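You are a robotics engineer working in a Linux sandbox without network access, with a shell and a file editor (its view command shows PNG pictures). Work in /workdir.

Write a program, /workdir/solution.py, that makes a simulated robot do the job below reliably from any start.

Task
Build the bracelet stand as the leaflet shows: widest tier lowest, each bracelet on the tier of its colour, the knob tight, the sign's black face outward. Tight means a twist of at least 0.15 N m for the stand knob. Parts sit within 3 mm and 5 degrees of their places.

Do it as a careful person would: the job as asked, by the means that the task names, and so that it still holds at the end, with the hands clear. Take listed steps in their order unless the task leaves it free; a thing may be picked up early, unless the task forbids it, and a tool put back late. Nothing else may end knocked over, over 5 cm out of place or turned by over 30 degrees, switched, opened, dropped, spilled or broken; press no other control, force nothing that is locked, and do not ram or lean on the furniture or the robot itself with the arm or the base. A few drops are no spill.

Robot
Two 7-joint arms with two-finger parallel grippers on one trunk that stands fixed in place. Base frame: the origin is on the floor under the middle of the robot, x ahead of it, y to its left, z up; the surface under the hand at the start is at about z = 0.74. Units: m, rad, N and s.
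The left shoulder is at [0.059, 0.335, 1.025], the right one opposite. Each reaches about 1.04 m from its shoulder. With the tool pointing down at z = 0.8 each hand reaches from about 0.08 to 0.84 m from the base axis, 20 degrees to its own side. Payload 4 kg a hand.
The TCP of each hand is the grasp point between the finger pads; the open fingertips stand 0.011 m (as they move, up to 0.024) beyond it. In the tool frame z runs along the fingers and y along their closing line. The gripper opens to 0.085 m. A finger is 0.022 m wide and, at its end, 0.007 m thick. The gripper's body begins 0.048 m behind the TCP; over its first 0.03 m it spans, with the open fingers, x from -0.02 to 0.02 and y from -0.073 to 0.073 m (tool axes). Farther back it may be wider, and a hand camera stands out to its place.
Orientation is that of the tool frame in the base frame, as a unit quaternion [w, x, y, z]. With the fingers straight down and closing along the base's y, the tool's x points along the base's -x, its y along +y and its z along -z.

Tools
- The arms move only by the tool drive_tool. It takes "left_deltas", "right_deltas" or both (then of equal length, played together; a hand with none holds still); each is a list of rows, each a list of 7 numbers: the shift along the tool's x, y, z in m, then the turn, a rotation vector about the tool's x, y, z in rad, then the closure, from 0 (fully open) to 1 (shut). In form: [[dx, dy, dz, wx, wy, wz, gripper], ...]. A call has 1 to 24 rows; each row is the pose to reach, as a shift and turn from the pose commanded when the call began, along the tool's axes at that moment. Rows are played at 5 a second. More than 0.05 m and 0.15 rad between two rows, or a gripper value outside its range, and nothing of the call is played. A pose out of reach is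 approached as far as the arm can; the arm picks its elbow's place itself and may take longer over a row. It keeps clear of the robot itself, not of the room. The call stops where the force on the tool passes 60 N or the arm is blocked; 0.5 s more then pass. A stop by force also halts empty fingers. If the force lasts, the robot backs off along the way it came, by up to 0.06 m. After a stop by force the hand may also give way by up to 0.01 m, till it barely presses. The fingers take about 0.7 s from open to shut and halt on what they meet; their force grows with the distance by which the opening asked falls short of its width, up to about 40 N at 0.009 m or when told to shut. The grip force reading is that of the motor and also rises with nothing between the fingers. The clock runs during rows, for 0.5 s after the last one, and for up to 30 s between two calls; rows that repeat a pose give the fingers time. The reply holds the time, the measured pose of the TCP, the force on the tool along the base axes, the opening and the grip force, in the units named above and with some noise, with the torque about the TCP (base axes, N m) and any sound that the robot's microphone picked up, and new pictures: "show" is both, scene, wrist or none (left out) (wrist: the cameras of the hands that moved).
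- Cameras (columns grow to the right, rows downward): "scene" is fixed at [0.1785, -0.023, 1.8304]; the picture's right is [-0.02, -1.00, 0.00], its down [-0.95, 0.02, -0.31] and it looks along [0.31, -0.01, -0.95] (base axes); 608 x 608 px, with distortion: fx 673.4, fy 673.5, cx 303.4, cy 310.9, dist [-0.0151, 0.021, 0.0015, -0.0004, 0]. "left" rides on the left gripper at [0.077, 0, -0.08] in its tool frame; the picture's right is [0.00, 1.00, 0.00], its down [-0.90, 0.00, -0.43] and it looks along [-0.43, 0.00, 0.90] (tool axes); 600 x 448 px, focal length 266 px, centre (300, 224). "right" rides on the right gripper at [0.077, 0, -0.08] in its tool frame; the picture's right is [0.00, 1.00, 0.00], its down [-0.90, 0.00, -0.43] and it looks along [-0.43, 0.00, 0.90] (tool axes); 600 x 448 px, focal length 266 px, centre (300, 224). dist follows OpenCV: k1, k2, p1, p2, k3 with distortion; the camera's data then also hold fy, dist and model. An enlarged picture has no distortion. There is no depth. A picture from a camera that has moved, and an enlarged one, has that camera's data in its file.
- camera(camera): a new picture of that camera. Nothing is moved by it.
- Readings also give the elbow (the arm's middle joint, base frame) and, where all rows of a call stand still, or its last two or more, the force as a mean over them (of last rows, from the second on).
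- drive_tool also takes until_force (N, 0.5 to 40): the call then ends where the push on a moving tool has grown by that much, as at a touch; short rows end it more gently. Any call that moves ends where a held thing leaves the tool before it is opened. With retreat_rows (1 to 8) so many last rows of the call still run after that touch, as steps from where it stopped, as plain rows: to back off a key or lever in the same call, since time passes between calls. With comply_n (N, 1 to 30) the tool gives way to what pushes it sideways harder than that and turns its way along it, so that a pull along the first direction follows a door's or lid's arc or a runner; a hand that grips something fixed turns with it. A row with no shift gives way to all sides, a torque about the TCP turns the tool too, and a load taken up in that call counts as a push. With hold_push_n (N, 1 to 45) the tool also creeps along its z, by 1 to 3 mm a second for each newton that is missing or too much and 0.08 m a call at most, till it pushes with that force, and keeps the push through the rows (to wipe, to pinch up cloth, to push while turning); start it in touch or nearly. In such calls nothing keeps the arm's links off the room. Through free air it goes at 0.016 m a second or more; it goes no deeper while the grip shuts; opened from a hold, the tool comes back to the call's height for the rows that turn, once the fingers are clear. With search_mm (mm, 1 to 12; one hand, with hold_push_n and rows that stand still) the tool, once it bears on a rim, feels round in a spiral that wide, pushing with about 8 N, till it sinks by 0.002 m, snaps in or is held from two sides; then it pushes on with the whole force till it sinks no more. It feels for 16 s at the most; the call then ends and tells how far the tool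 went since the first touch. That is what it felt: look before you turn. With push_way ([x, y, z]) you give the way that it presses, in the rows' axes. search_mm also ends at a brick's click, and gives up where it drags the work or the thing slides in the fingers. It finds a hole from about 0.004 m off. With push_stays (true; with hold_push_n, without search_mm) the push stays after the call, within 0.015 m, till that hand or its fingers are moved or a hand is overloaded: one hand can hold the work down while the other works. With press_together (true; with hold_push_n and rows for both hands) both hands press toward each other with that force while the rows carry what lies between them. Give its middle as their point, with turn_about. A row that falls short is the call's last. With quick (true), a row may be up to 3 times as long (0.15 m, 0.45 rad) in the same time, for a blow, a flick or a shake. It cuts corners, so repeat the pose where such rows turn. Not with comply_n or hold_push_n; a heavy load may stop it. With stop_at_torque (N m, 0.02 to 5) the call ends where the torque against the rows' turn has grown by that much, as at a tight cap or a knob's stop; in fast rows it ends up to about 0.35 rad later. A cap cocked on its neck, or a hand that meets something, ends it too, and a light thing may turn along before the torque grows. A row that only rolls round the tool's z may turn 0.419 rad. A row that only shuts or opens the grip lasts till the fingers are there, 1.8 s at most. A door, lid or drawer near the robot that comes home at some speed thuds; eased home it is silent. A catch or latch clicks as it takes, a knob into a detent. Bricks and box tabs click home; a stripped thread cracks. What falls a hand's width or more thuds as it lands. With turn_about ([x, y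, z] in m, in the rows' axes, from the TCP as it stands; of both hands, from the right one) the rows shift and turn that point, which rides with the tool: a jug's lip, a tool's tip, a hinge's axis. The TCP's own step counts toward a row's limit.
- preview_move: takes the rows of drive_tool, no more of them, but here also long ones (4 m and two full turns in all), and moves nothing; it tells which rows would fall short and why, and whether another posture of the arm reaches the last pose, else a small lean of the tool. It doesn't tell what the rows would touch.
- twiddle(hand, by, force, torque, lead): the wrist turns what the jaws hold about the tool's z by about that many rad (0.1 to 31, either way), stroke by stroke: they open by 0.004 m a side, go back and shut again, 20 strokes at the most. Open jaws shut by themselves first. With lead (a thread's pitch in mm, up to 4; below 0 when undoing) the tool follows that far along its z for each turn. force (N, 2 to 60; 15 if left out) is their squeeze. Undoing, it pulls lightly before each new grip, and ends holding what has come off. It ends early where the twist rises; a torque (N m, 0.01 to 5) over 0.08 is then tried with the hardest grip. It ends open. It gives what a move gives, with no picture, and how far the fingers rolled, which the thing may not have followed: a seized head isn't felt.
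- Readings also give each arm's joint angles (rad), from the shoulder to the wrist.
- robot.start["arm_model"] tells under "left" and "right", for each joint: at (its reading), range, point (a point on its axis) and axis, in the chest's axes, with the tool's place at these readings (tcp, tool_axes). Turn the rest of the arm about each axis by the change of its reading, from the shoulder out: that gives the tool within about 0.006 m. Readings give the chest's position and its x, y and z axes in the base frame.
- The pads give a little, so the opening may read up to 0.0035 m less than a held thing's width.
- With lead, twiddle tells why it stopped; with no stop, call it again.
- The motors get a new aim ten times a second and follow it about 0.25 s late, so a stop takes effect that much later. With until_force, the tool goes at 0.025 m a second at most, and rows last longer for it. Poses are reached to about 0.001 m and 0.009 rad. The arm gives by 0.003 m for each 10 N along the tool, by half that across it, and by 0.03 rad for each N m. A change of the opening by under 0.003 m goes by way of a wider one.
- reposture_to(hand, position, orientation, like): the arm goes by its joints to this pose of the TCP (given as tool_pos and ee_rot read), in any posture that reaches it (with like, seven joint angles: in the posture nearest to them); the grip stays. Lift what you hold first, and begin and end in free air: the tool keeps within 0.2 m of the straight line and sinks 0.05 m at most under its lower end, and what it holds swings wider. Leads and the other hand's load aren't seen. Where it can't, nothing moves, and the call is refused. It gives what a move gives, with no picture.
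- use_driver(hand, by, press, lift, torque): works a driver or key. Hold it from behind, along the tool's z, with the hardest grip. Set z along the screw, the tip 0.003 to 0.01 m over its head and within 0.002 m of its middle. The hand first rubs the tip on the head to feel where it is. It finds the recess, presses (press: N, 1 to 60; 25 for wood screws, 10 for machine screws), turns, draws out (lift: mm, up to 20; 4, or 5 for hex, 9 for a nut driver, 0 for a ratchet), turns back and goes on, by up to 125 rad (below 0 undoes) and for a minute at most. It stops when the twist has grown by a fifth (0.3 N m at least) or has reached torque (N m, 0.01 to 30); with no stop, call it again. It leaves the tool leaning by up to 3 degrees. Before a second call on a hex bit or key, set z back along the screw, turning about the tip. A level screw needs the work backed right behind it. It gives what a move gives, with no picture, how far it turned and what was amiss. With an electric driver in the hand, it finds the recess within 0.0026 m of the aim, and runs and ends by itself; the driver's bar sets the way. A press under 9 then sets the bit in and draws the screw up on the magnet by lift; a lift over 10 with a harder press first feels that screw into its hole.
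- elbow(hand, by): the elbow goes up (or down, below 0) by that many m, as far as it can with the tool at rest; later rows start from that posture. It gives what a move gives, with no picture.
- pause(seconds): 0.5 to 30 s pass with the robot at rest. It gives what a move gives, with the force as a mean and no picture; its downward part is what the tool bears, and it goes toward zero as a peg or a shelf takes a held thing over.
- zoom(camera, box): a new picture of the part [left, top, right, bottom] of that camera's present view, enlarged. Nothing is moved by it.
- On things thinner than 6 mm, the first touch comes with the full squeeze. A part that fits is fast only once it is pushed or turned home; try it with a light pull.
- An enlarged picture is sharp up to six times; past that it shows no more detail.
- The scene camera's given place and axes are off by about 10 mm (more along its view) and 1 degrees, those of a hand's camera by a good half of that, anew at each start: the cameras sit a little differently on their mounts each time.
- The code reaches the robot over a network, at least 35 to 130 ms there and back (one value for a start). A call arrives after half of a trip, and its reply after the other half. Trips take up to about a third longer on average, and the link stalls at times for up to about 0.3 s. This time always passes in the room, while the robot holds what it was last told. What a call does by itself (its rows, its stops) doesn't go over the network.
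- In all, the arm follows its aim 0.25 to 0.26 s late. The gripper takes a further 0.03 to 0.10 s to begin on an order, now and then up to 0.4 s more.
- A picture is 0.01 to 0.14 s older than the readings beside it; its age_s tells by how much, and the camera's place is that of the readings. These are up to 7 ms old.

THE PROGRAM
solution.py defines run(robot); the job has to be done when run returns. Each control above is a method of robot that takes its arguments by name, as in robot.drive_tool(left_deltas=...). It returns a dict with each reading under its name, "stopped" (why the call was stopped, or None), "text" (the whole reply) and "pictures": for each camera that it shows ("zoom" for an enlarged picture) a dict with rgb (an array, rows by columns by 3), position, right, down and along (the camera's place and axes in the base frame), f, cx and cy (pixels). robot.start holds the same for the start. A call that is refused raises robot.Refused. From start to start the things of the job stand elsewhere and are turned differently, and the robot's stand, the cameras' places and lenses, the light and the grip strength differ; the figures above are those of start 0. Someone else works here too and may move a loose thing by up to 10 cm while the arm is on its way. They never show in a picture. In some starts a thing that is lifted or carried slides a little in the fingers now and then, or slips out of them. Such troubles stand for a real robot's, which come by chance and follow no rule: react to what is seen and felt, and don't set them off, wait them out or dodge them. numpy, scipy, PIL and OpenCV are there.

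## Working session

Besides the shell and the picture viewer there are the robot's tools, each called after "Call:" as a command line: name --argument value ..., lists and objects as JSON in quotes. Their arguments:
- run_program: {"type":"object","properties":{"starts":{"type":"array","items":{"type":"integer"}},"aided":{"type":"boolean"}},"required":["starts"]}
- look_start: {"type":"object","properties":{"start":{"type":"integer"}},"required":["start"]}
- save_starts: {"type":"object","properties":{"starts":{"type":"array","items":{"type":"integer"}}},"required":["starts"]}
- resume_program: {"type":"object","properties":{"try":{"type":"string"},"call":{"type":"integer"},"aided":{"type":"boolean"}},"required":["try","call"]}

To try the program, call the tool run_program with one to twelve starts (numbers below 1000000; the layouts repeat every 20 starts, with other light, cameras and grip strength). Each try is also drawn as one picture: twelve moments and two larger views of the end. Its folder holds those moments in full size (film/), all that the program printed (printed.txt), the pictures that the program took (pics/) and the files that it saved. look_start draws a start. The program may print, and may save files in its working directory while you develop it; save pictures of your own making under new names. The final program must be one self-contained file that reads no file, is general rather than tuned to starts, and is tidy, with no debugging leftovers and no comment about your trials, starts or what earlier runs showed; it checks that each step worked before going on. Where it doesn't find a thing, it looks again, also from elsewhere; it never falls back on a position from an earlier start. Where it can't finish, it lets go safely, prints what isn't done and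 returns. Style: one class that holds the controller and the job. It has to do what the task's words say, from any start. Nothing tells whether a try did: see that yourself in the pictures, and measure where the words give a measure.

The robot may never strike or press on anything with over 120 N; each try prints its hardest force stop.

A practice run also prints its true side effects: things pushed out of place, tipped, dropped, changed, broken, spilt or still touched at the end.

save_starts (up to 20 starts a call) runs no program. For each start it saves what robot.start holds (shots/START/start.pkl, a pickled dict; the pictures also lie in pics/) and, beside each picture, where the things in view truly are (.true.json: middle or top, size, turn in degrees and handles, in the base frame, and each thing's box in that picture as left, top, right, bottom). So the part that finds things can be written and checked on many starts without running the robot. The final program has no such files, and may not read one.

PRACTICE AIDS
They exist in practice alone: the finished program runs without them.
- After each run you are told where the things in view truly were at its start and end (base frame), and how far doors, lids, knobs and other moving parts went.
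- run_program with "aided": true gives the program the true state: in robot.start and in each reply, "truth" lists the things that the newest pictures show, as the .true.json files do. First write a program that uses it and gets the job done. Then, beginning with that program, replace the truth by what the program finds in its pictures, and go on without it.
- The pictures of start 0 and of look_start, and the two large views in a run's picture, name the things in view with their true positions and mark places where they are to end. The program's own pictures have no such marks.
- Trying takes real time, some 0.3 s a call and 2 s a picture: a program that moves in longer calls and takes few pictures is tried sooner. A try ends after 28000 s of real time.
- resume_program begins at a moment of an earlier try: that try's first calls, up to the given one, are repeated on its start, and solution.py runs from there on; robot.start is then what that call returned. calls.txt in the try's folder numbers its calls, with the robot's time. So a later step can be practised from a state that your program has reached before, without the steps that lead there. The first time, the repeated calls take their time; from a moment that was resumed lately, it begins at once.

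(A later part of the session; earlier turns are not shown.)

```bash
cd /workdir && cat src/10_geometry.py src/20_shapes.py src/30_parts.py
```

```text
"""Builds the bracelet stand: five tiers with their bracelets, top disc, knob and sign.

Parts are found in the scene camera's picture, measured with the hand cameras by fitting
their edges, and moved along paths planned on a height map of the table. Lengths are in
metres and poses are 4 x 4 matrices in the base frame, unless a name or comment says mm.
"""
from contextlib import suppress
from types import SimpleNamespace as Record

import cv2
import numpy as np
from scipy.ndimage import gaussian_filter1d, grey_closing, uniform_filter1d
from scipy.optimize import least_squares
from scipy.spatial.transform import Rotation

MM = 0.001
DEG = np.pi / 180
UP = np.array([0.0, 0.0, 1.0])
HANDS = ("left", "right")


# ---------------------------------------------------------------- poses

def turn(vector):
    return Rotation.from_rotvec(vector).as_matrix()


def turn_vector(rotation):
    return Rotation.from_matrix(rotation).as_rotvec()


def pose(position=(0, 0, 0), rotation=np.eye(3)):
    matrix = np.eye(4)
    matrix[:3, :3], matrix[:3, 3] = rotation, position
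    return matrix


def upright(position, yaw):
    return pose(position, turn(UP * yaw))


def inverse(frame):
    return np.linalg.inv(frame)


def place(frame, points):
    return np.asarray(points) @ frame[:3, :3].T + frame[:3, 3]


def shifted(frame, shift):
    return pose(frame[:3, 3] + shift, frame[:3, :3])


def nudged(frame, step):
    """The frame after a shift and a turn along its own axes."""
    return frame @ pose(step[:3], turn(step[3:]))


def difference(first, second):
    """The shift and turn from the first frame to the second, along the first's axes."""
    between = inverse(first) @ second
    return np.r_[between[:3, 3], turn_vector(between[:3, :3])]


def apart(first, second):
    return np.linalg.norm(first[:3, 3] - second[:3, 3])


def yaw_of(frame):
    return np.arctan2(frame[1, 0] - frame[0, 1], frame[0, 0] + frame[1, 1])


def lean_of(frame):
    return np.arccos(np.clip(frame[2, 2], -1, 1))


def wrapped(angle, period=2 * np.pi):
    return (angle + period / 2) % period - period / 2


def ramp(value, low, high):
    """Rises from 0 at low to 1 at high."""
    return np.clip((value - low) / (high - low), 0, 1)


POINTING_DOWN = np.diag([-1.0, 1.0, -1.0])


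def attitude(yaw, tilt=0.0):
    """A tool pointing down, tilted about its closing line away from its camera, then yawed."""
    return turn(UP * yaw) @ turn([0, -tilt, 0]) @ POINTING_DOWN


def tool_yaw(tool):
    return yaw_of(tool[:3, :3] @ POINTING_DOWN)


# ---------------------------------------------------------------- shapes (given in mm)

def ring(inner, outer, bottom, top, material=None):
    return Record(low=np.array([-outer, -outer, bottom]) * MM, high=np.array([outer, outer, top]) * MM,
                  radii=(inner * MM if inner else -1.0, outer * MM), material=material)


def box(xs, ys, zs, material=None):
    low, high = np.sort(np.array([xs, ys, zs], float) * MM).T
    return Record(low=low, high=high, radii=None, material=material)


def inside(solids, points, grown=0.0):
    result = np.zeros(points.shape[:-1], bool)
    radius = np.hypot(points[..., 0], points[..., 1])
    for solid in solids:
        within = ((points > solid.low - grown) & (points < solid.high + grown)).all(-1)
        if solid.radii:
            within &= (radius > solid.radii[0] - grown) & (radius < solid.radii[1] + grown)
        result |= within
    return result


def skin(solid, spacing):
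    """Points that cover a solid's surface."""
    axes = [np.linspace(a, b, int(np.ceil((b - a) / spacing)) + 1) for a, b in zip(solid.low, solid.high)]
    points = np.stack(np.meshgrid(*axes), -1).reshape(-1, 3)
    return points[inside([solid], points, 0.2 * MM) & ~inside([solid], points, -spacing)]


def cloud(solids, spacing):
    return np.vstack([skin(solid, spacing) for solid in solids])


def coloured_dots(solids):
    """Surface points, each with the index of its material."""
    materials = list(dict.fromkeys(solid.material for solid in solids))
    skins = [skin(solid, 1.4 * MM) for solid in solids]
    labels = [np.full(len(points), materials.index(solid.material)) for solid, points in zip(solids, skins)]
    return Record(points=np.vstack(skins), labels=np.concatenate(labels), materials=materials)


def masked(dots, points):
    """The dots, with points of no particular look that may cover them."""
    return Record(points=np.vstack([dots.points, points]), materials=dots.materials,
                  labels=np.r_[dots.labels, np.full(len(points), len(dots.materials))])


def edge(points, tangents, contrast, outline, weight):
    """Points along an edge, running anticlockwise round the face whose rim it is.

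    contrast is the way the picture's channels change outward across it (none: any way).
    An outline edge counts only where it is part of the silhouette.
    """
    count = len(points)
    return Record(points=points * MM, tangents=tangents, contrast=np.tile(contrast, (count, 1)),
                  outline=np.full(count, outline), weight=np.full(count, float(weight)))


# Channels: logarithms of red, green and blue, and the texture that marks braided cord.
ANY = np.zeros(4)
BRIGHTER = np.array([0.4, 0.4, 0.4, 0.0])
SMOOTHER = np.array([0.0, 0.0, 0.0, -1.0])


def colour_step(inner, outer):
    step = np.log(outer) - np.log(inner)
    step -= step.mean()
    return np.r_[step / np.linalg.norm(step), 0] / min(np.linalg.norm(step) * 1.5, 1)


def circle(radius, height, contrast=ANY, outline=False, weight=1):
    angle = np.linspace(0, 2 * np.pi, int(np.clip(radius * 4, 32, 140)), endpoint=False)
    cos, sin = np.cos(angle), np.sin(angle)
    return edge(np.c_[radius * cos, radius * sin, height + 0 * cos], np.c_[-sin, cos, 0 * cos],
                contrast, outline, weight)


def line(start, end, contrast=ANY, outline=False, weight=1):
    start, end = np.array(start, float), np.array(end, float)
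    length = np.linalg.norm(end - start)
    along = np.linspace(0.12, 0.88, int(np.clip(length / 1.5, 10, 40)))
    return edge(start + np.outer(along, end - start), np.tile((end - start) / length, (len(along), 1)),
                contrast, outline, weight)


def polygon(corners, *kind, **named):
    return [line(corners[i - 1], corners[i], *kind, **named) for i in range(len(corners))]


def rectangle(xs, ys, z, *kind, **named):
    corners = [(xs[0], ys[0], z), (xs[1], ys[0], z), (xs[1], ys[1], z), (xs[0], ys[1], z)]
    return polygon(corners, *kind, **named)


def joined(edges):
    return Record(**{key: np.concatenate([getattr(e, key) for e in edges]) for key in vars(edges[0])})


# ---------------------------------------------------------------- the parts
# A part's frame has its origin under its axis, z up and x toward the back of the stand.

TIER_COLOURS = ("purple", "teal", "yellow", "pink", "white")      # widest first
BASE_TOP, TIER_PITCH, FELT, DISC_HEIGHT = 24.0, 33.0, 9.2, 18.0   # mm
STUD_TOP, SLOT_X, SLOT_DEPTH, PEG = 62.0, -83.0, 12.0, (-8, 8)    # mm
SIGN_LENGTH = 70.0                                                # mm
LABEL_WIDTH = 22 * MM
# Colours as multiples of the table's.
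SHADES = {"purple": (0.56, 0.42, 0.9), "teal": (0.3, 0.74, 0.82), "yellow": (1.2, 1.08, 0.4),
          "pink": (1.25, 0.68, 1.0), "white": (1.2, 1.24, 1.3), "wood": (1.2, 1.08, 0.84),
          "brass": (0.95, 0.76, 0.28), "table": (1.0, 1.0, 1.0)}


def make_part(name, kind, solids, edges, seat=(0, 0, 0), repeats=1, dots=None, least_share=0.4, **sizes):
    """seat: its place on the base. repeats: how many turns about its axis fit that place. dots: what it looks like,
    if not like its solids. least_share: of its edges, that a picture must show. sizes: its width between the fingers, the lowest
    height of their tips (floor), and how far over its seat it first meets the stand (entry).
    """
    return Record(name=name, kind=kind, solids=solids, edges=joined(edges), seat=pose(np.array(seat) * MM),
                  repeats=repeats, cloud=cloud(solids, 3 * MM), least_share=least_share,
                  dots=dots or coloured_dots(solids), pose=None, mounted=False,
                  **{key: value * MM for key, value in sizes.items()})


def make_base():
    xs, ys, slot = (-100, 62), (-62, 62), ((SLOT_X - 3, SLOT_X + 3), (-35.6, 35.6))
    solids = [box(xs, ys, (0, BASE_TOP), "walnut"), box(PEG, PEG, (BASE_TOP, 33.5), "walnut"),
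              box(*slot, (BASE_TOP - 1, BASE_TOP + 0.1), "slot")]
    edges = (rectangle(xs, ys, BASE_TOP - 0.2, BRIGHTER, outline=True) + rectangle(xs, ys, BASE_TOP - 0.2, weight=0.3)
             + rectangle(*slot, BASE_TOP, BRIGHTER) + rectangle(PEG, PEG, 33.4, weight=0.5))
    return make_part("base", "base", solids, edges)


def make_tier(level):
    colour, felt, hub = TIER_COLOURS[level], 51.8 - 2.95 * level, 24.3 - 1.6 * level
    to_wood = colour_step(SHADES[colour], SHADES["wood"])
    solids = [ring(0, felt + 1.5, 0, FELT - 0.2, "wood"), ring(0, felt, 4, FELT, colour),
              ring(0, hub, 4, TIER_PITCH, "wood")]
    edges = [circle(felt, FELT, to_wood), circle(hub, FELT, -to_wood), circle(hub - 0.5, 32.6, weight=0.5)]
    if colour == TIER_COLOURS[-1]:
        solids.append(ring(0, 4, 30, STUD_TOP))
        edges.append(circle(3, STUD_TOP, weight=0.5))
    else:
        solids.append(ring(0, 10, 30, 42.4, "wood"))
    return make_part(f"{colour} tier", "tier", solids, edges, (0, 0, BASE_TOP + level * TIER_PITCH), 4,
                     width=2 * hub, floor=FELT + 3, waist=23, entry=9.5)


def make_bracelet(level):
    colour, middle = TIER_COLOURS[level], 36.2 - 1.6 * level
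    inner, outer, cord = middle - 4.6, middle + 4.5, f"{colour} cord"
    solids = [ring(inner, outer, 3, 16.5, cord), box((middle, outer + 8), (-6, 6), (4, 15), cord)]
    edges = [circle(radius, height, contrast, outline=True) for height in (4, 15.5)
             for radius, contrast in ((outer, SMOOTHER), (inner, -SMOOTHER))]
    over_hub = (STUD_TOP if colour == TIER_COLOURS[-1] else 42.4) - FELT
    return make_part(f"{colour} bracelet", "bracelet", solids, edges, (0, 0, BASE_TOP + level * TIER_PITCH + FELT),
                     dots=coloured_dots(solids[:1]), width=2 * outer, floor=3, waist=10, entry=over_hub)


def make_disc():
    solids = [ring(0, 40, 0, 6, "walnut"), ring(0, 17, 0, DISC_HEIGHT, "walnut")]
    edges = [circle(40, 6, BRIGHTER, outline=True), circle(40, 0, BRIGHTER, outline=True, weight=0.5),
             circle(17, DISC_HEIGHT, weight=0.5), circle(4.5, DISC_HEIGHT, BRIGHTER, weight=2)]
    return make_part("top disc", "disc", solids, edges, (0, 0, BASE_TOP + 5 * TIER_PITCH), 24,
                     least_share=0.3, width=34, floor=8, waist=15, entry=STUD_TOP - TIER_PITCH)


def make_knob():
    to_table = colour_step(SHADES["brass"], SHADES["table"])
    solids = [ring(0, 9.5, 0, 7, "brass"), ring(0, 13.75, 6, 17.8, "brass"), ring(0, 9, 17, 20, "brass")]
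    edges = [circle(radius, height, to_table, outline=True) for radius, height in ((13.75, 6), (13.75, 17.8), (9.5, 0))]
    return make_part("knob", "knob", solids, edges, (0, 0, BASE_TOP + 5 * TIER_PITCH + DISC_HEIGHT), 24,
                     width=27.5, floor=5, waist=12, entry=STUD_TOP - TIER_PITCH - DISC_HEIGHT)


def sign_solids(foot):
    return [box((-2.3, 2.5), (-35, 35), (foot, foot + 52), "wood"),
            box((-2.6, -2.0), (-34.5, 34.5), (foot, foot + 51.5), "black")]


def make_sign():
    face = polygon([(-2.5, 34.6, 0), (-2.5, -34.6, 0), (-2.5, -34.6, 51.6), (-2.5, 34.6, 51.6)], BRIGHTER)
    edges = face + rectangle((-2.3, 2.3), (-34.8, 34.8), 51.7)
    return make_part("sign", "sign", sign_solids(0), edges, (SLOT_X, 0, BASE_TOP - SLOT_DEPTH),
                     least_share=0.3, width=5, floor=22, waist=30, entry=SLOT_DEPTH)


SIGN_IN_HOLDER = pose((0, 0, 4 * MM))


def make_holder():
    solids = [box((-16, 16), (-48, 48), (0, 14), "wood")]
    return make_part("sign holder", "holder", solids, rectangle((-15.8, 15.8), (-47.8, 47.8), 13.7),
                     dots=coloured_dots(solids + sign_solids(4)))


def make_leaflet():
    """The sheet leans back from the middle of its lower edge."""
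    solids = [box((z / 2 - 4, z / 2 + 8), (-216, 216), (z, z + 12)) for z in range(0, 265, 12)]
    y, z = np.mgrid[-210:210:1.2, 0:265:0.9].reshape(2, -1)
    dots = Record(points=np.c_[z / 2, y, z] * MM, labels=np.zeros(len(y), int), materials=["paper"])
    return make_part("leaflet", "leaflet", solids, [line((0, 210, 0), (0, -210, 0))], dots=dots)


# ---------------------------------------------------------------- the hand (tool frame)

FULL_OPENING = 0.0855
CAMERA_PLACE, CAMERA_AXIS = np.array([0.077, 0, -0.08]), np.array([-0.431, 0, 0.902])


def fingertip(opening):
    """How far the fingertips stand beyond the TCP; their links swing forward as they shut."""
    return np.sqrt(0.0572 ** 2 - (opening / 2 - 0.005) ** 2) - 0.0322


def finger_solids(opening):
    half, tip = opening / 2 / MM, fingertip(opening) / MM
    solids = [box((-20, 20), (-63 - 0.3 * half, 63 + 0.3 * half), (-98, -47))]
    for side in (-1, 1):
        solids += [box((-11, 11), (side * half, side * (half + 7.5)), (tip - 38, tip)),
                   box((-11, 11), (side * half, side * (half + 13)), (tip - 38, tip - 7)),
                   box((-18, 18), (side * (half - 8), side * (half + 33)), (tip - 60, tip - 36)),
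                   box((-14, 14), (side * half, side * min(half + 50, 76)), (tip - 72, tip - 52))]
    return solids


# The palm, wrist, camera with its stalk, vision module and connector.
PALM_CLOUD = cloud([ring(0, 38, -260, -97), ring(0, 60, -360, -260), box((64, 99), (-14, 14), (-111, -78)),
                    box((35, 70), (-6, 6), (-122, -98)), box((0, 79), (-46, 46), (-166, -134)),
                    box((-56, -30), (-18, 18), (-118, -79))], 9 * MM)


def hand_cloud(opening):
    return np.vstack([PALM_CLOUD, cloud(finger_solids(opening), 8 * MM)])
```

```bash
cd /workdir && cat src/40_vision.py
```

```text
# ---------------------------------------------------------------- pictures

def picture_frame(picture):
    """The camera's pose as the picture gives it."""
    axes = np.array([picture["right"], picture["down"], picture["along"]]).T
    return pose(picture["position"], Rotation.from_matrix(axes).as_matrix())


def make_view(picture, camera, covers=()):
    """covers: (solids, pose) of the things known to stand in this view."""
    return Record(rgb=np.asarray(picture["rgb"], np.float32) + 1, camera=camera, covers=list(covers), channels={},
                  focal=np.array([picture["f"], picture.get("fy", picture["f"])]),
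                  centre=np.array([picture["cx"], picture["cy"]]) - 0.5, dist=picture.get("dist"))


def changed(record, **fields):
    return Record(**{**vars(record), **fields})


def project(view, points):
    """Pixel columns and rows; points behind the camera land far outside the picture."""
    local = (points - view.camera[:3, 3]) @ view.camera[:3, :3]
    flat = np.clip(local[..., :2] / np.maximum(local[..., 2:], 1e-4), -3, 3)
    if view.dist is not None:
        k1, k2, p1, p2, k3 = view.dist
        x, y = flat[..., 0], flat[..., 1]
        r2 = np.minimum(x * x + y * y, 1)
        gain = 1 + r2 * (k1 + r2 * (k2 + r2 * k3))
        flat = np.stack([x * gain + 2 * p1 * x * y + p2 * (r2 + 2 * x * x),
                         y * gain + 2 * p2 * x * y + p1 * (r2 + 2 * y * y)], -1)
    return flat * view.focal + view.centre


def sample(image, pixels):
    return cv2.remap(image, np.float32(pixels), None, cv2.INTER_LINEAR, borderMode=cv2.BORDER_REPLICATE)


def in_picture(view, pixels, border=2):
    return ((pixels > border) & (pixels < np.array(view.rgb.shape[1::-1]) - 1 - border)).all(-1)


def pixels_per_metre(view, point):
    return view.focal[0] / max((point - view.camera[:3, 3]) @ view.camera[:3, 2], 0.03)


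def table_colour(view, table_z):
    """The median of the greyish pixels on the work area, or of the whole picture if that is out of sight."""
    spots = np.mgrid[0.25:0.75:0.005, -0.42:0.4:0.005, table_z:table_z + 1].reshape(3, -1).T
    pixels = project(view, spots)
    column, row = pixels[in_picture(view, pixels)].astype(int).T
    colours = view.rgb[row, column]
    colours = colours[(colours.min(1) > 0.72 * colours.max(1)) & (colours.max(1) > 0.5 * np.median(view.rgb))]
    return np.median(colours if len(colours) > 200 else view.rgb.reshape(-1, 3), 0)


def covered_pixels(view, covers):
    """Marks the pixels that show these things."""
    mask = np.zeros(view.rgb.shape[:2], np.uint8)
    for solids, frame in covers:
        for solid in solids:
            hollow = solid.radii and solid.radii[0] > 0
            size = max(solid.high - solid.low)
            pixels = project(view, place(frame, skin(solid, size / 14))).astype(np.int32)
            if hollow:
                for pixel in pixels.tolist():
                    cv2.circle(mask, pixel, int(size / 20 * pixels_per_metre(view, frame[:3, 3])), 1, -1)
            else:
                cv2.fillConvexPoly(mask, cv2.convexHull(pixels), 1)
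    return mask


def texture(logs, scale):
    """Fine contrast in the direction that has least, so that lone edges don't count; scale is in pixels a millimetre."""
    fine = cv2.GaussianBlur(logs, (0, 0), max(0.3 * scale, 0.6))
    across, down = (cv2.Sobel(fine, -1, *order) * max(scale, 2) / 8 for order in ((1, 0), (0, 1)))
    a, b, c = (cv2.GaussianBlur(product, (0, 0), max(0.8 * scale, 1.1))
               for product in (across * across, across * down, down * down))
    return np.sqrt(np.maximum((a + c) / 2 - np.hypot((a - c) / 2, b), 0))


# ---------------------------------------------------------------- finding a part

CELL = 2 * MM


def top_view(view, centre, reach, table_z):
    """The picture laid on the level plane through centre: what its cells look like, and which are in sight."""
    steps = np.arange(-round(reach / CELL), round(reach / CELL) + 1) * CELL
    points = centre + np.stack([*np.meshgrid(steps, steps, indexing="ij"), np.zeros((len(steps),) * 2)], -1)
    pixels = project(view, points)
    scale = pixels_per_metre(view, centre)
    rgb = view.rgb / np.float32(table_colour(view, table_z))
    rough = texture(np.log(rgb.mean(-1) + 0.08), scale * MM)
    colours, rough = (sample(cv2.GaussianBlur(image, (0, 0), 0.35 * CELL * scale), pixels) for image in (rgb, rough))
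    top = Record(view=view, points=points, pixels=pixels, seen=np.float32(in_picture(view, pixels)))
    hide(top, view.covers)
    top.maps = material_maps(colours, rough, top.seen > 0)
    return top


def hide(top, covers):
    top.seen *= sample(covered_pixels(top.view, covers), top.pixels) == 0


def material_maps(rgb, rough, seen):
    """For each material, how much each cell looks like it (0 to 1)."""
    hue, saturation, value = cv2.split(cv2.cvtColor(rgb, cv2.COLOR_RGB2HSV))
    grey = ramp(saturation, 0.2, 0.12)
    plain = np.where(seen & (saturation < 0.14) & (value > 0.45), value, 1.0)
    lit = value / (cv2.medianBlur(np.uint8(np.clip(plain, 0, 2) * 127), 111) / np.float32(127))

    def tint(middle, width, least):
        off = 180 - np.abs(np.abs(hue - middle) - 180)
        return ramp(off, width + 6, width) * ramp(saturation, least - 0.08, least + 0.04)

    dark = ramp(lit, 0.9, 0.76) * ramp(lit, 0.12, 0.2) * ramp(saturation, 0.62, 0.52)
    maps = {"purple": tint(258, 22, 0.25), "teal": tint(189, 14, 0.3), "yellow": tint(50, 9, 0.46),
            "pink": tint(326, 20, 0.22), "white": grey * ramp(lit, 1.04, 1.14), "brass": tint(43, 12, 0.48),
            "wood": tint(38, 16, 0.15) * ramp(saturation, 0.56, 0.46) * ramp(lit, 0.55, 0.7),
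            "walnut": dark * np.maximum(tint(15, 20, 0.1), 0.6 * ramp(saturation, 0.3, 0.2)),
            "black": ramp(lit, 0.6, 0.45), "paper": grey * ramp(value, 1.08, 1.2),
            "clutter": np.maximum(ramp(saturation, 0.4, 0.5), ramp(value, 0.4, 0.3)),
            "slot": ramp(value / cv2.blur(value, (11, 11)), 0.9, 0.72)}
    maps.update({f"{colour} cord": maps[colour] for colour in TIER_COLOURS})
    maps["white cord"] = grey * ramp(rough, 0.02, 0.06) * ramp(lit, 0.45, 0.6)
    return {name: np.float32(values) for name, values in maps.items()}


def stencil(top, dots, frame):
    """The cells that each material of a part covers in a top view, and a band of cells round them."""
    eye, level = top.view.camera[:3, 3], top.points[0, 0, 2]
    points = place(frame, dots.points)
    flat = eye[:2] + (points[:, :2] - eye[:2]) * (eye[2] - level) / (eye[2] - points[:, 2:]) - frame[:2, 3]
    half = int(np.abs(flat).max() / CELL) + 6
    order = np.argsort(points[:, 2])
    row, column = (np.round(flat[order] / CELL).astype(int) + half).T
    image = np.full((2 * half + 1,) * 2, -1)
    image[row, column] = dots.labels[order]
    regions = {name: image == i for i, name in enumerate(dots.materials) if name and (image == i).sum() > 25}
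    body = np.uint8(image >= 0)
    return regions, cv2.dilate(body, np.ones((9, 9))) > cv2.dilate(body, np.ones((3, 3)))


def match_shape(top, dots, frames, reach, nearness=0.0):
    """The best match of a shape slid by up to reach from any of these poses: (score from 0 to 1, pose)."""
    distance = np.linalg.norm(top.points[..., :2] - frames[0][:2, 3], axis=-1)
    rows, columns = np.nonzero(distance <= reach)
    best = (0.0, frames[0])
    if not len(rows):
        return best
    first, last = np.array([rows.min(), columns.min()]), np.array([rows.max(), columns.max()]) + 1
    window = np.s_[first[0]:last[0], first[1]:last[1]]

    def total(image, kernel):
        end = last + len(kernel) - 1
        padded = np.pad(image * top.seen, len(kernel) // 2)[first[0]:end[0], first[1]:end[1]]
        return cv2.matchTemplate(padded, np.float32(kernel), cv2.TM_CCORR)

    for frame in frames:
        regions, around = stencil(top, dots, frame)
        main, *others = sorted(regions, key=lambda name: -regions[name].sum())
        body = regions[main] / regions[main].sum()
        score = total(top.maps[main], body - around / around.sum()) / np.maximum(total(np.float32(1), body), 0.6)
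        for name in others:
            score *= 0.3 + 0.7 * ramp(total(top.maps[name], regions[name] / regions[name].sum()), 0, 0.6)
        score *= (distance[window] <= reach) / (1 + nearness * distance[window])
        cell = np.unravel_index(np.argmax(score), score.shape)
        if score[cell] > best[0]:
            best = (float(score[cell]), pose(np.r_[top.points[window][cell][:2], frame[2, 3]], frame[:3, :3]))
    return best


def turned(frame, degrees):
    return [frame @ upright((0, 0, 0), angle * DEG) for angle in degrees]


def find(top, part, expected, reach, nearness=0.0):
    """Where a part stands within reach of the expected pose: (score, pose). A round one keeps its turn."""
    coarse = fine = (0,)
    if part.kind in ("base", "holder") and part.pose is None:
        coarse, fine = range(0, 360, 30), range(-186, 180, 6)
    elif part.kind in ("base", "leaflet"):
        coarse, fine = range(-24, 25, 12), range(-9, 10, 3)
    rough = match_shape(top, part.dots, turned(expected, coarse), reach, nearness)[1]
    return match_shape(top, part.dots, turned(rough, fine), 0.06 if len(fine) > 1 else 0.025)


# ---------------------------------------------------------------- measuring a part

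def channels(view, point):
    """The channels in which edges are sought, for things as far away as point."""
    scale = round(pixels_per_metre(view, point) * MM * 2) / 2
    if scale not in view.channels:
        logs = np.log(view.rgb + 12)
        rough = ramp(texture(logs.mean(-1), scale), 0.02, 0.08)
        view.channels[scale] = np.dstack([cv2.GaussianBlur(logs, (0, 0), 0.7), np.float32(rough)])
    return view.channels[scale]


def visible(view, solids, points, frame, outline=False, grown=-0.45 * MM):
    """Which points of a part can be seen; outline points also need the part not to lie behind them."""
    ray = place(inverse(frame), view.camera[:3, 3]) - points
    length = np.linalg.norm(ray, axis=1, keepdims=True)

    def along(steps):
        return points[:, None] + (ray / length)[:, None] * steps[..., None]

    steps = np.geomspace(0.7 * MM, 0.09, 45)[None]
    clear = ~inside(solids, along(steps), grown).any(1) & ~(outline & inside(solids, along(-steps), grown).any(1))
    far = place(frame, along(length * np.linspace(0.015, 0.9, 80)))
    for cover, cover_frame in view.covers:
        clear &= ~inside(cover, place(inverse(cover_frame), far), 1.5 * MM).any(1)
    return clear & in_picture(view, project(view, place(frame, points)), 4)


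def match_edges(view, part, frame, shown, reach):
    """Pairs the shown edge points with the strongest fitting edge within reach of each."""
    edges, scale = part.edges, pixels_per_metre(view, frame[:3, 3])
    span = max(round(reach * scale), 2)
    offsets = np.arange(-span - 0.5, span + 0.6, 0.5)
    pixels = project(view, place(frame, edges.points))
    tangent = project(view, place(frame, edges.points + edges.tangents * 0.1 * MM)) - pixels
    normal = tangent[:, ::-1] * [-1, 1] / np.maximum(np.linalg.norm(tangent, axis=1, keepdims=True), 1e-9)
    spots = pixels[:, None] + normal[:, None] * offsets[None, :, None]
    image, stride = channels(view, frame[:3, 3]), max(scale * MM, 1) if part.kind == "bracelet" else 1
    step = sample(image, spots + stride * normal[:, None]) - sample(image, spots - stride * normal[:, None])
    contrast = np.where(edges.contrast.any(1)[:, None], np.einsum("nkc,nc->nk", step, edges.contrast),
                        np.linalg.norm(step[..., :3], axis=-1))
    inner = contrast[:, 1:-1]
    peaks = inner * (inner >= contrast[:, :-2]) * (inner >= contrast[:, 2:])
    best = np.argmax(np.minimum(peaks, 0.4) * (1 - 0.5 * np.abs(offsets[1:-1]) / span), 1)
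    rows = np.arange(len(best))
    before, peak, after = (contrast[rows, best + k] for k in range(3))
    offset = offsets[best + 1] + 0.25 * np.clip((before - after) / np.minimum(before - 2 * peak + after, -1e-6), -2, 2)
    used = shown & (peaks[rows, best] > (0.2 if part.kind == "bracelet" else 0.04))
    return Record(points=edges.points[used], pixels=(pixels + normal * offset[:, None])[used], normal=normal[used],
                  weight=(edges.weight * ramp(peak, 0.02, 0.12))[used], scale=scale)


def fit(view, part, start, freedom, reach, pivot=None):
    """The pose at which a part's edges best meet the picture's: (pose, share of edges met).

    freedom: how far it may be from start, along and about the axes of pivot (or its own).
    reach: how far the first search for edges goes.
    """
    tolerance = (1.8 if part.kind == "bracelet" else 0.35) * MM
    pivot = start if pivot is None else pivot
    local, freedom, step = inverse(pivot) @ start, np.maximum(freedom, 1e-6), np.zeros(6)

    def errors(trial):
        pixels = project(view, place(nudged(pivot, trial) @ local, match.points))
        return ((pixels - match.pixels) * match.normal).sum(1) / match.scale

    for span in np.geomspace(reach, 2 * tolerance, 4):
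        frame = nudged(pivot, step) @ local
        shown = visible(view, part.solids, part.edges.points, frame, part.edges.outline)
        match = match_edges(view, part, frame, shown, span)
        if len(match.points) < 15:
            return start, 0.0
        spread = max(span / 2, tolerance)
        for _ in range(6):
            off = errors(step)
            slope = np.array([errors(step + d) - off for d in np.eye(6) * 1e-6]).T * 1e6
            weight = match.weight / (1 + (off / spread) ** 2) ** 2 / (4 * spread) ** 2
            step -= np.linalg.solve((slope.T * weight) @ slope + np.diag(freedom ** -2.0),
                                    slope.T @ (weight * off) + step / freedom ** 2)
    met = np.abs(errors(step)) < tolerance + 0.5 / match.scale
    possible = max(part.edges.weight[shown].sum(), 0.15 * part.edges.weight.sum())
    return nudged(pivot, step) @ local, match.weight[met].sum() / possible


def label_turn(view, tier, frame):
    """How far a tier is turned from frame, by the four labels on its rim; None if none shows."""
    radius, angles = tier.solids[0].radii[1] + 0.5 * MM, np.arange(0, 360, 0.25) * DEG
    outward = np.c_[np.cos(angles), np.sin(angles), 0 * angles]
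    rim = outward * radius + UP * np.linspace(2, 7, 11)[:, None, None] * MM
    strip = sample(np.log(view.rgb.mean(-1)), project(view, place(frame, rim)))
    ray = place(inverse(frame), view.camera[:3, 3]) - rim[0]
    facing = ramp((ray * outward).sum(1) / np.linalg.norm(ray, axis=1), 0.1, 0.35)
    facing *= visible(view, [], rim[0], frame)
    letter = int(5 * MM / radius / angles[1]) | 1
    ink = uniform_filter1d(grey_closing(strip, (1, letter), mode="wrap") - strip, 2, axis=0).max(0)
    ink = grey_closing(ink, letter, mode="wrap")
    strongest = (ink * facing).max()
    evidence = (facing * (ramp(ink / max(strongest, 1e-6), 0.2, 0.5) - 0.5)).reshape(4, -1).sum(0)
    scores = uniform_filter1d(evidence, int(LABEL_WIDTH / radius / angles[1]) | 1, mode="wrap")
    if strongest < 0.15 or scores.max() < 0.12:
        return None
    return wrapped(angles[np.argmax(scores)], np.pi / 2)


def knot_turn(view, bracelet, frame, most=np.pi):
    """How far a bracelet is turned from frame, by its knot; None if that doesn't show."""
    loop, knot = bracelet.solids
    angles = np.arange(0, 360, 2) * DEG
    radii, heights = np.mgrid[loop.high[0] + 3 * MM:knot.high[0]:2 * MM, 5 * MM:15 * MM:4 * MM].reshape(2, -1, 1)
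    points = np.stack([radii * np.cos(angles), radii * np.sin(angles), heights + 0 * angles], -1)
    shown = visible(view, [loop], points.reshape(-1, 3), frame, True, 1.5 * MM).reshape(-1, len(angles))
    rough = sample(channels(view, frame[:3, 3]), project(view, place(frame, points)))[..., 3]
    scores = gaussian_filter1d((rough * shown).sum(0) / np.maximum(shown.sum(0), 2), 3, mode="wrap")
    scores *= np.abs(wrapped(angles)) <= most
    return wrapped(angles[np.argmax(scores)]) if scores.max() > 0.3 else None


def adjust_camera(sightings, spots, loose, spread):
    """The correction of a camera's pose, and the spots, that best explain where its pictures show them.

    sightings: (view, index of a spot, its pixel). loose: how far the spots may be off along the table
    and how far the table's height. spread: how far the camera may be off (m, rad). Also gives each error in pixels.
    """
    def unpack(values):
        return values[:6], spots + np.c_[values[7:].reshape(-1, 2), np.full(len(spots), values[6])]

    def errors(values):
        step, moved = unpack(values)
        return np.array([project(changed(view, camera=nudged(view.camera, step)), moved[index]) - pixel
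                         for view, index, pixel in sightings])

    sizes = np.r_[np.repeat(spread, 3), loose[1], np.full(2 * len(spots), loose[0])]
    values = least_squares(lambda trial: np.r_[errors(trial).ravel() / 0.25, trial / sizes], 0 * sizes,
                           x_scale=sizes, loss="soft_l1").x
    return (*unpack(values), np.linalg.norm(errors(values), axis=1))
```

```bash
cd /workdir && cat src/50_plan.py
```

```text
# ---------------------------------------------------------------- reach and clearance

SIDE = {"left": 1, "right": -1}
UPPER_ARM, FOREARM, WRIST_TO_TCP = 0.4208, 0.3144, 0.3095
ELBOW_SWIVEL = 20 * DEG
REST_JOINTS = [-1.4, 0.3, -1.1, 1.6, 0.3, 1.4, 1.9]
TRUNK_CLOUD = np.mgrid[-0.1:0.15:0.003, -0.45:0.45:0.003, 0.9:1].reshape(3, -1).T
MAP_CELL, MAP_CORNER, MAP_SHAPE = 3 * MM, np.array([-0.2, -1.0]), (480, 660)
ROW_SHIFT, ROW_TURN, ROWS_A_CALL = 0.044, 0.12, 18


def unit(vectors):
    return vectors / np.maximum(np.linalg.norm(vectors, axis=-1, keepdims=True), 1e-9)


def dot(first, second):
    return (first * second).sum(-1)


def shoulder_of(hand):
    return np.array([0.06, 0.335 * SIDE[hand], 1.025])


def rest_pose(hand):
    return pose((0.33, 0.55 * SIDE[hand], 1.1), attitude(SIDE[hand] * np.pi / 2))


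def posture(hand, tools):
    """The elbow-up postures for these tool poses; strain is 0 at ease and 1 at a joint's limit."""
    shoulder, along = shoulder_of(hand), tools[..., :3, 2]
    wrist = tools[..., :3, 3] - WRIST_TO_TCP * along
    stretch = np.linalg.norm(wrist - shoulder, axis=-1)
    ray = unit(wrist - shoulder)
    leftward = unit(np.cross(UP, ray))
    swivel = (ELBOW_SWIVEL * SIDE[hand] - 0.9 * dot(along, leftward))[..., None]
    out = np.cos(swivel) * np.cross(ray, leftward) + np.sin(swivel) * leftward
    foot = (UPPER_ARM ** 2 - FOREARM ** 2 + stretch ** 2) / (2 * stretch)
    elbow = shoulder + ray * foot[..., None] + out * np.sqrt(np.maximum(UPPER_ARM ** 2 - foot ** 2, 0))[..., None]
    forearm = unit(wrist - elbow)
    elbow_axis, bent = np.cross(out, ray), np.cross(forearm, along)
    hinge = unit(bent * np.sign(dot(bent, elbow_axis))[..., None] + 0.3 * elbow_axis)
    twist = np.arccos(np.clip(dot(hinge, elbow_axis), -1, 1))
    bend = np.arccos(np.clip(dot(forearm, along), -1, 1))
    roll = np.arctan2(dot(hinge, tools[..., :3, 0]), -dot(hinge, tools[..., :3, 1]))
    limits = ((stretch, 0.66, 0.722), (stretch, 0.36, 0.27), (twist, 0.8, 1.2), (bend, 1.7, 1.98),
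              (np.abs(roll), 2.2, 2.9))
    strain = np.max([(value - easy) / (limit - easy) for value, easy, limit in limits], 0).clip(0)
    return Record(effort=2 * strain ** 2 + 20 * (strain > 1), roll=roll, elbow=elbow, wrist=wrist)


def map_cells(points):
    cells = np.clip(((points[..., :2] - MAP_CORNER) / MAP_CELL).astype(int), 0, np.array(MAP_SHAPE) - 1)
    return cells[..., 0], cells[..., 1]


def height_map(points):
    heights = np.zeros(MAP_SHAPE, np.float32)
    points = points[np.argsort(points[:, 2])]
    heights[map_cells(points)] = points[:, 2]
    return heights


def widened(heights, margin):
    size = 2 * round(margin / MAP_CELL) + 1
    return cv2.dilate(heights, cv2.getStructuringElement(cv2.MORPH_ELLIPSE, (size, size))) + min(margin, 0.02)


def rise_needed(heights, hand, body, tool):
    """How far the tool has to rise for the hand's body and the forearm to be over the heights."""
    arm = posture(hand, tool)
    points = np.vstack([place(tool, body), np.linspace(arm.wrist, arm.elbow, 30) - 0.07 * UP])
    return (heights[map_cells(points)] - points[:, 2]).max()


def crowding(heights, body, level=0.0):
    """A function that gives the cost of a tool pose: the nearer to things that rise over this level, the more."""
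    heights = heights * (heights > level)
    maps = [(widened(heights, margin * MM), cost) for margin, cost in ((21, 0), (12, 0.5), (6, 2), (3, 5))]
    return lambda hand, tool: next((cost for wide, cost in maps if rise_needed(wide, hand, body, tool) <= 0), 30)


def cheapest(costs, more_cost):
    """The index with the least cost, where the slow more_cost(*index) is added only as far as needed."""
    best = (np.inf, None)
    for flat in np.argsort(costs, axis=None)[:400]:
        index = np.unravel_index(flat, costs.shape)
        if costs[index] >= best[0]:
            break
        best = min(best, (costs[index] + more_cost(*index), index), key=lambda pair: pair[0])
    return best[1]


def swing(hand, start, goal, angle, ease, leaning):
    """Poses from start to goal round the shoulder, yawing by angle.

    An ease under 1 changes the reach early. leaning is the share of the way in which the tool
    gives up its first tilt, and that in which it takes on its last.
    """
    centre = shoulder_of(hand) * [1, 1, 0]
    (x0, y0, z0), (x1, y1, z1) = start[:3, 3] - centre, goal[:3, 3] - centre
    first, last = (turn_vector(attitude(tool_yaw(tool)).T @ tool[:3, :3]) for tool in (start, goal))
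    count = int(max(apart(start, goal) / 0.035, np.hypot(angle, np.linalg.norm(last - first)) / 0.11)) + 2
    path = []
    for share in np.linspace(0, 1, count):
        eased = share ** ease if ease >= 1 else 1 - (1 - share) ** (1 / ease)
        radius = np.interp(eased, (0, 1), (np.hypot(x0, y0), np.hypot(x1, y1)))
        bearing = np.interp(share, (0, 1), (np.arctan2(y0, x0), np.arctan2(y1, x1)))
        position = centre + [radius * np.cos(bearing), radius * np.sin(bearing), z0 + (z1 - z0) * share]
        tilt = first * ramp(share, leaning, 0) + last * ramp(share, 1 - leaning, 1)
        path.append(pose(position, attitude(tool_yaw(start) + angle * share) @ turn(tilt)))
    path = np.array(path)
    arm = posture(hand, path[1:-1]).wrist - shoulder_of(hand)
    stretch = np.linalg.norm(arm, axis=1, keepdims=True)
    path[1:-1, :2, 3] += unit(arm[:, :2]) * (np.clip(stretch, 0.31, 0.7) - stretch)
    return path


def route(hand, start, goal, body, heights):
    """The easiest way from start to goal that keeps the body over the heights."""
    short = wrapped(tool_yaw(goal) - tool_yaw(start))
    options = []
    for angle in (short, short - np.copysign(2 * np.pi, short)):
        for ease, leaning in ((1, 1), (0.4, 1), (2.5, 1), (1, 0.3), (0.4, 0.3), (2.5, 0.3)):
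            path = swing(hand, start, goal, angle, ease, leaning)
            needed = path[:, 2, 3] + [max(rise_needed(heights, hand, body, tool), 0) for tool in path]
            rows = np.arange(len(path))
            path[:, 2, 3] = (needed - 0.035 * np.maximum(np.abs(rows - rows[:, None]) - 1, 0)).max(1)
            cost = posture(hand, path).effort.max() + 0.02 * len(path) + 3 * (path[:, 2, 3].max() - 1) + 0.1 * (ease != 1)
            options.append((cost, list(path)))
            if posture(hand, path).effort.max() < 1:
                break
    path = min(options, key=lambda option: option[0])[1]
    # A pose is repeated where the way bends, since the arm follows late and would cut the corner.
    if apart(start, path[0]) > 0.005:
        path.insert(0, path[0])
    return path + [path[-1]] * int(apart(goal, path[-1]) > 0.005) + [goal]


def in_rows(poses):
    """The poses after the first, with as many between them as the limits of a row ask for."""
    rows = []
    for first, second in zip(poses, poses[1:]):
        step = difference(first, second)
        count = int(max(np.linalg.norm(step[:3]) / ROW_SHIFT, np.linalg.norm(step[3:]) / ROW_TURN)) + 1
        rows += [nudged(first, step * (i + 1) / count) for i in range(count)]
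    return rows


def grasp_at(point, rotation, width):
    """The tool pose whose pads hold this point near their tips."""
    return pose(point - rotation[:, 2] * (fingertip(width) - 7 * MM), rotation)


def width_of(part, grasp):
    """How wide a part is between the fingers; the sign may be held by its faces or by its ends."""
    return SIGN_LENGTH * MM if part.kind == "sign" and abs(grasp[1, 1]) > 0.5 else part.width


def room_for(width):
    return min(width + (10 if width < 12 * MM else 20) * MM, FULL_OPENING)


def lowest(points, frames):
    """The height of the lowest of these points, in each of these frames."""
    return (frames[..., 2, :3] @ points.T).min(-1) + frames[..., 2, 3]


def grasps_of(part):
    """The tool poses that hold a part, in its own frame, and what each costs."""
    options = []
    if part.kind == "sign":
        for side in (-1, 1):
            for lean in (45, 50, 55, 60, 65):
                grasp = grasp_at(np.array([0, 20 * side, 36]) * MM, attitude(side * np.pi / 2, -lean * DEG), part.width)
                options.append((grasp, 0.01 * lean))
    else:
        for yaw in np.arange(0, 360, 10) * DEG:
            off_knot = abs(np.sin(yaw)) if part.kind == "bracelet" else 0
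            for tilt in np.array((0, -12, 12, -24, 24)) * DEG:
                height = part.floor + 7 * MM * np.cos(tilt) + 9 * MM * abs(np.sin(tilt))
                if off_knot < 0.8:
                    options.append((grasp_at(UP * height, attitude(yaw, tilt), part.width),
                                    (20 if part.kind == "knob" else 6) * tilt ** 2 + 0.5 * off_knot))
    return tuple(np.array(column) for column in zip(*options))


def turning_grasps(part, ground):
    """The tool poses that close along a part's y axis at any tilt, clear of the ground, in the part's frame."""
    grasps, across = [], part.pose[:3, 1]
    for closing in (across, -across):
        down = unit(closing * closing[2] - UP)
        for tilt in np.arange(-60, 61, 10) * DEG:
            rotation = turn(closing * tilt) @ np.c_[np.cross(closing, down), closing, down]
            width = width_of(part, inverse(part.pose) @ pose(rotation=rotation))
            tool = grasp_at(place(part.pose, UP * part.waist), rotation, width)
            tips = np.array([(x * MM, y * width / 2, fingertip(width)) for x in (-11, 11) for y in (-1.1, 1.1)])
            grasps.append(inverse(part.pose) @ shifted(tool, UP * max(ground + 1.5 * MM - lowest(tips, tool), 0)))
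    return np.array(grasps)


def resting_poses(part, spot, yaws):
    """The poses at a spot in which a part is upright or, if it is now upside down, on its side."""
    tilts = (-np.pi / 2, np.pi / 2) if lean_of(part.pose) > 135 * DEG else (0,)
    rests = [upright(spot, yaw) @ pose(rotation=turn((0, tilt, 0))) for yaw in yaws for tilt in tilts]
    return np.array([shifted(rest, UP * (spot[2] - lowest(part.cloud, rest)) * bool(tilts[0])) for rest in rests])


def aimed(spot, yaw, tilt, distance, right=0.0, down=0.0):
    """The tool pose whose camera sees a spot from this distance, off its axis by these slopes."""
    rotation = attitude(yaw, tilt)
    ray = unit(CAMERA_AXIS + [0, right, 0] + down * np.cross(CAMERA_AXIS, [0, 1, 0]))
    return pose(spot - rotation @ (CAMERA_PLACE + distance * ray), rotation)


def viewpoints(part):
    """Tool poses from which a part on the table can be measured, and what each costs."""
    tilts = {"tier": (17, 5), "sign": (20, 0, -20, -40)}.get(part.kind, (-17, -5))
    spot, near = place(part.pose, part.cloud.mean(0)), 0.21 if part.kind == "tier" else 0.19
    options = []
    for yaw in np.arange(0, 360, 15) * DEG:
        for rank, tilt in enumerate(tilts):
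            for distance, cost in ((near, 0), (0.3, 1.5)):
                tool = aimed(spot, yaw, tilt * DEG, distance)
                facing = unit(place(inverse(part.pose) @ tool, CAMERA_PLACE))[0]
                options.append((tool, cost + (2 * ramp(facing, -0.3, 0.1) if part.kind == "sign" else rank)))
    return tuple(np.array(column) for column in zip(*options))


def vantage(part, tools, rise=0.07):
    """From where a hand that holds a part for these placing poses sees the stand past it."""
    result = np.array(tools)
    across, along = result[..., :3, 0], result[..., :3, 2]
    if part.kind == "sign":
        result[..., :3, 3] += UP * (part.entry + 0.04) - rise * unit(along * (1, 1, 0))
    else:
        back = (part.entry + rise + CAMERA_PLACE[0] * across[..., 2:]) / along[..., 2:]
        result[..., :3, 3] += back * along - CAMERA_PLACE[0] * across
    return result
```

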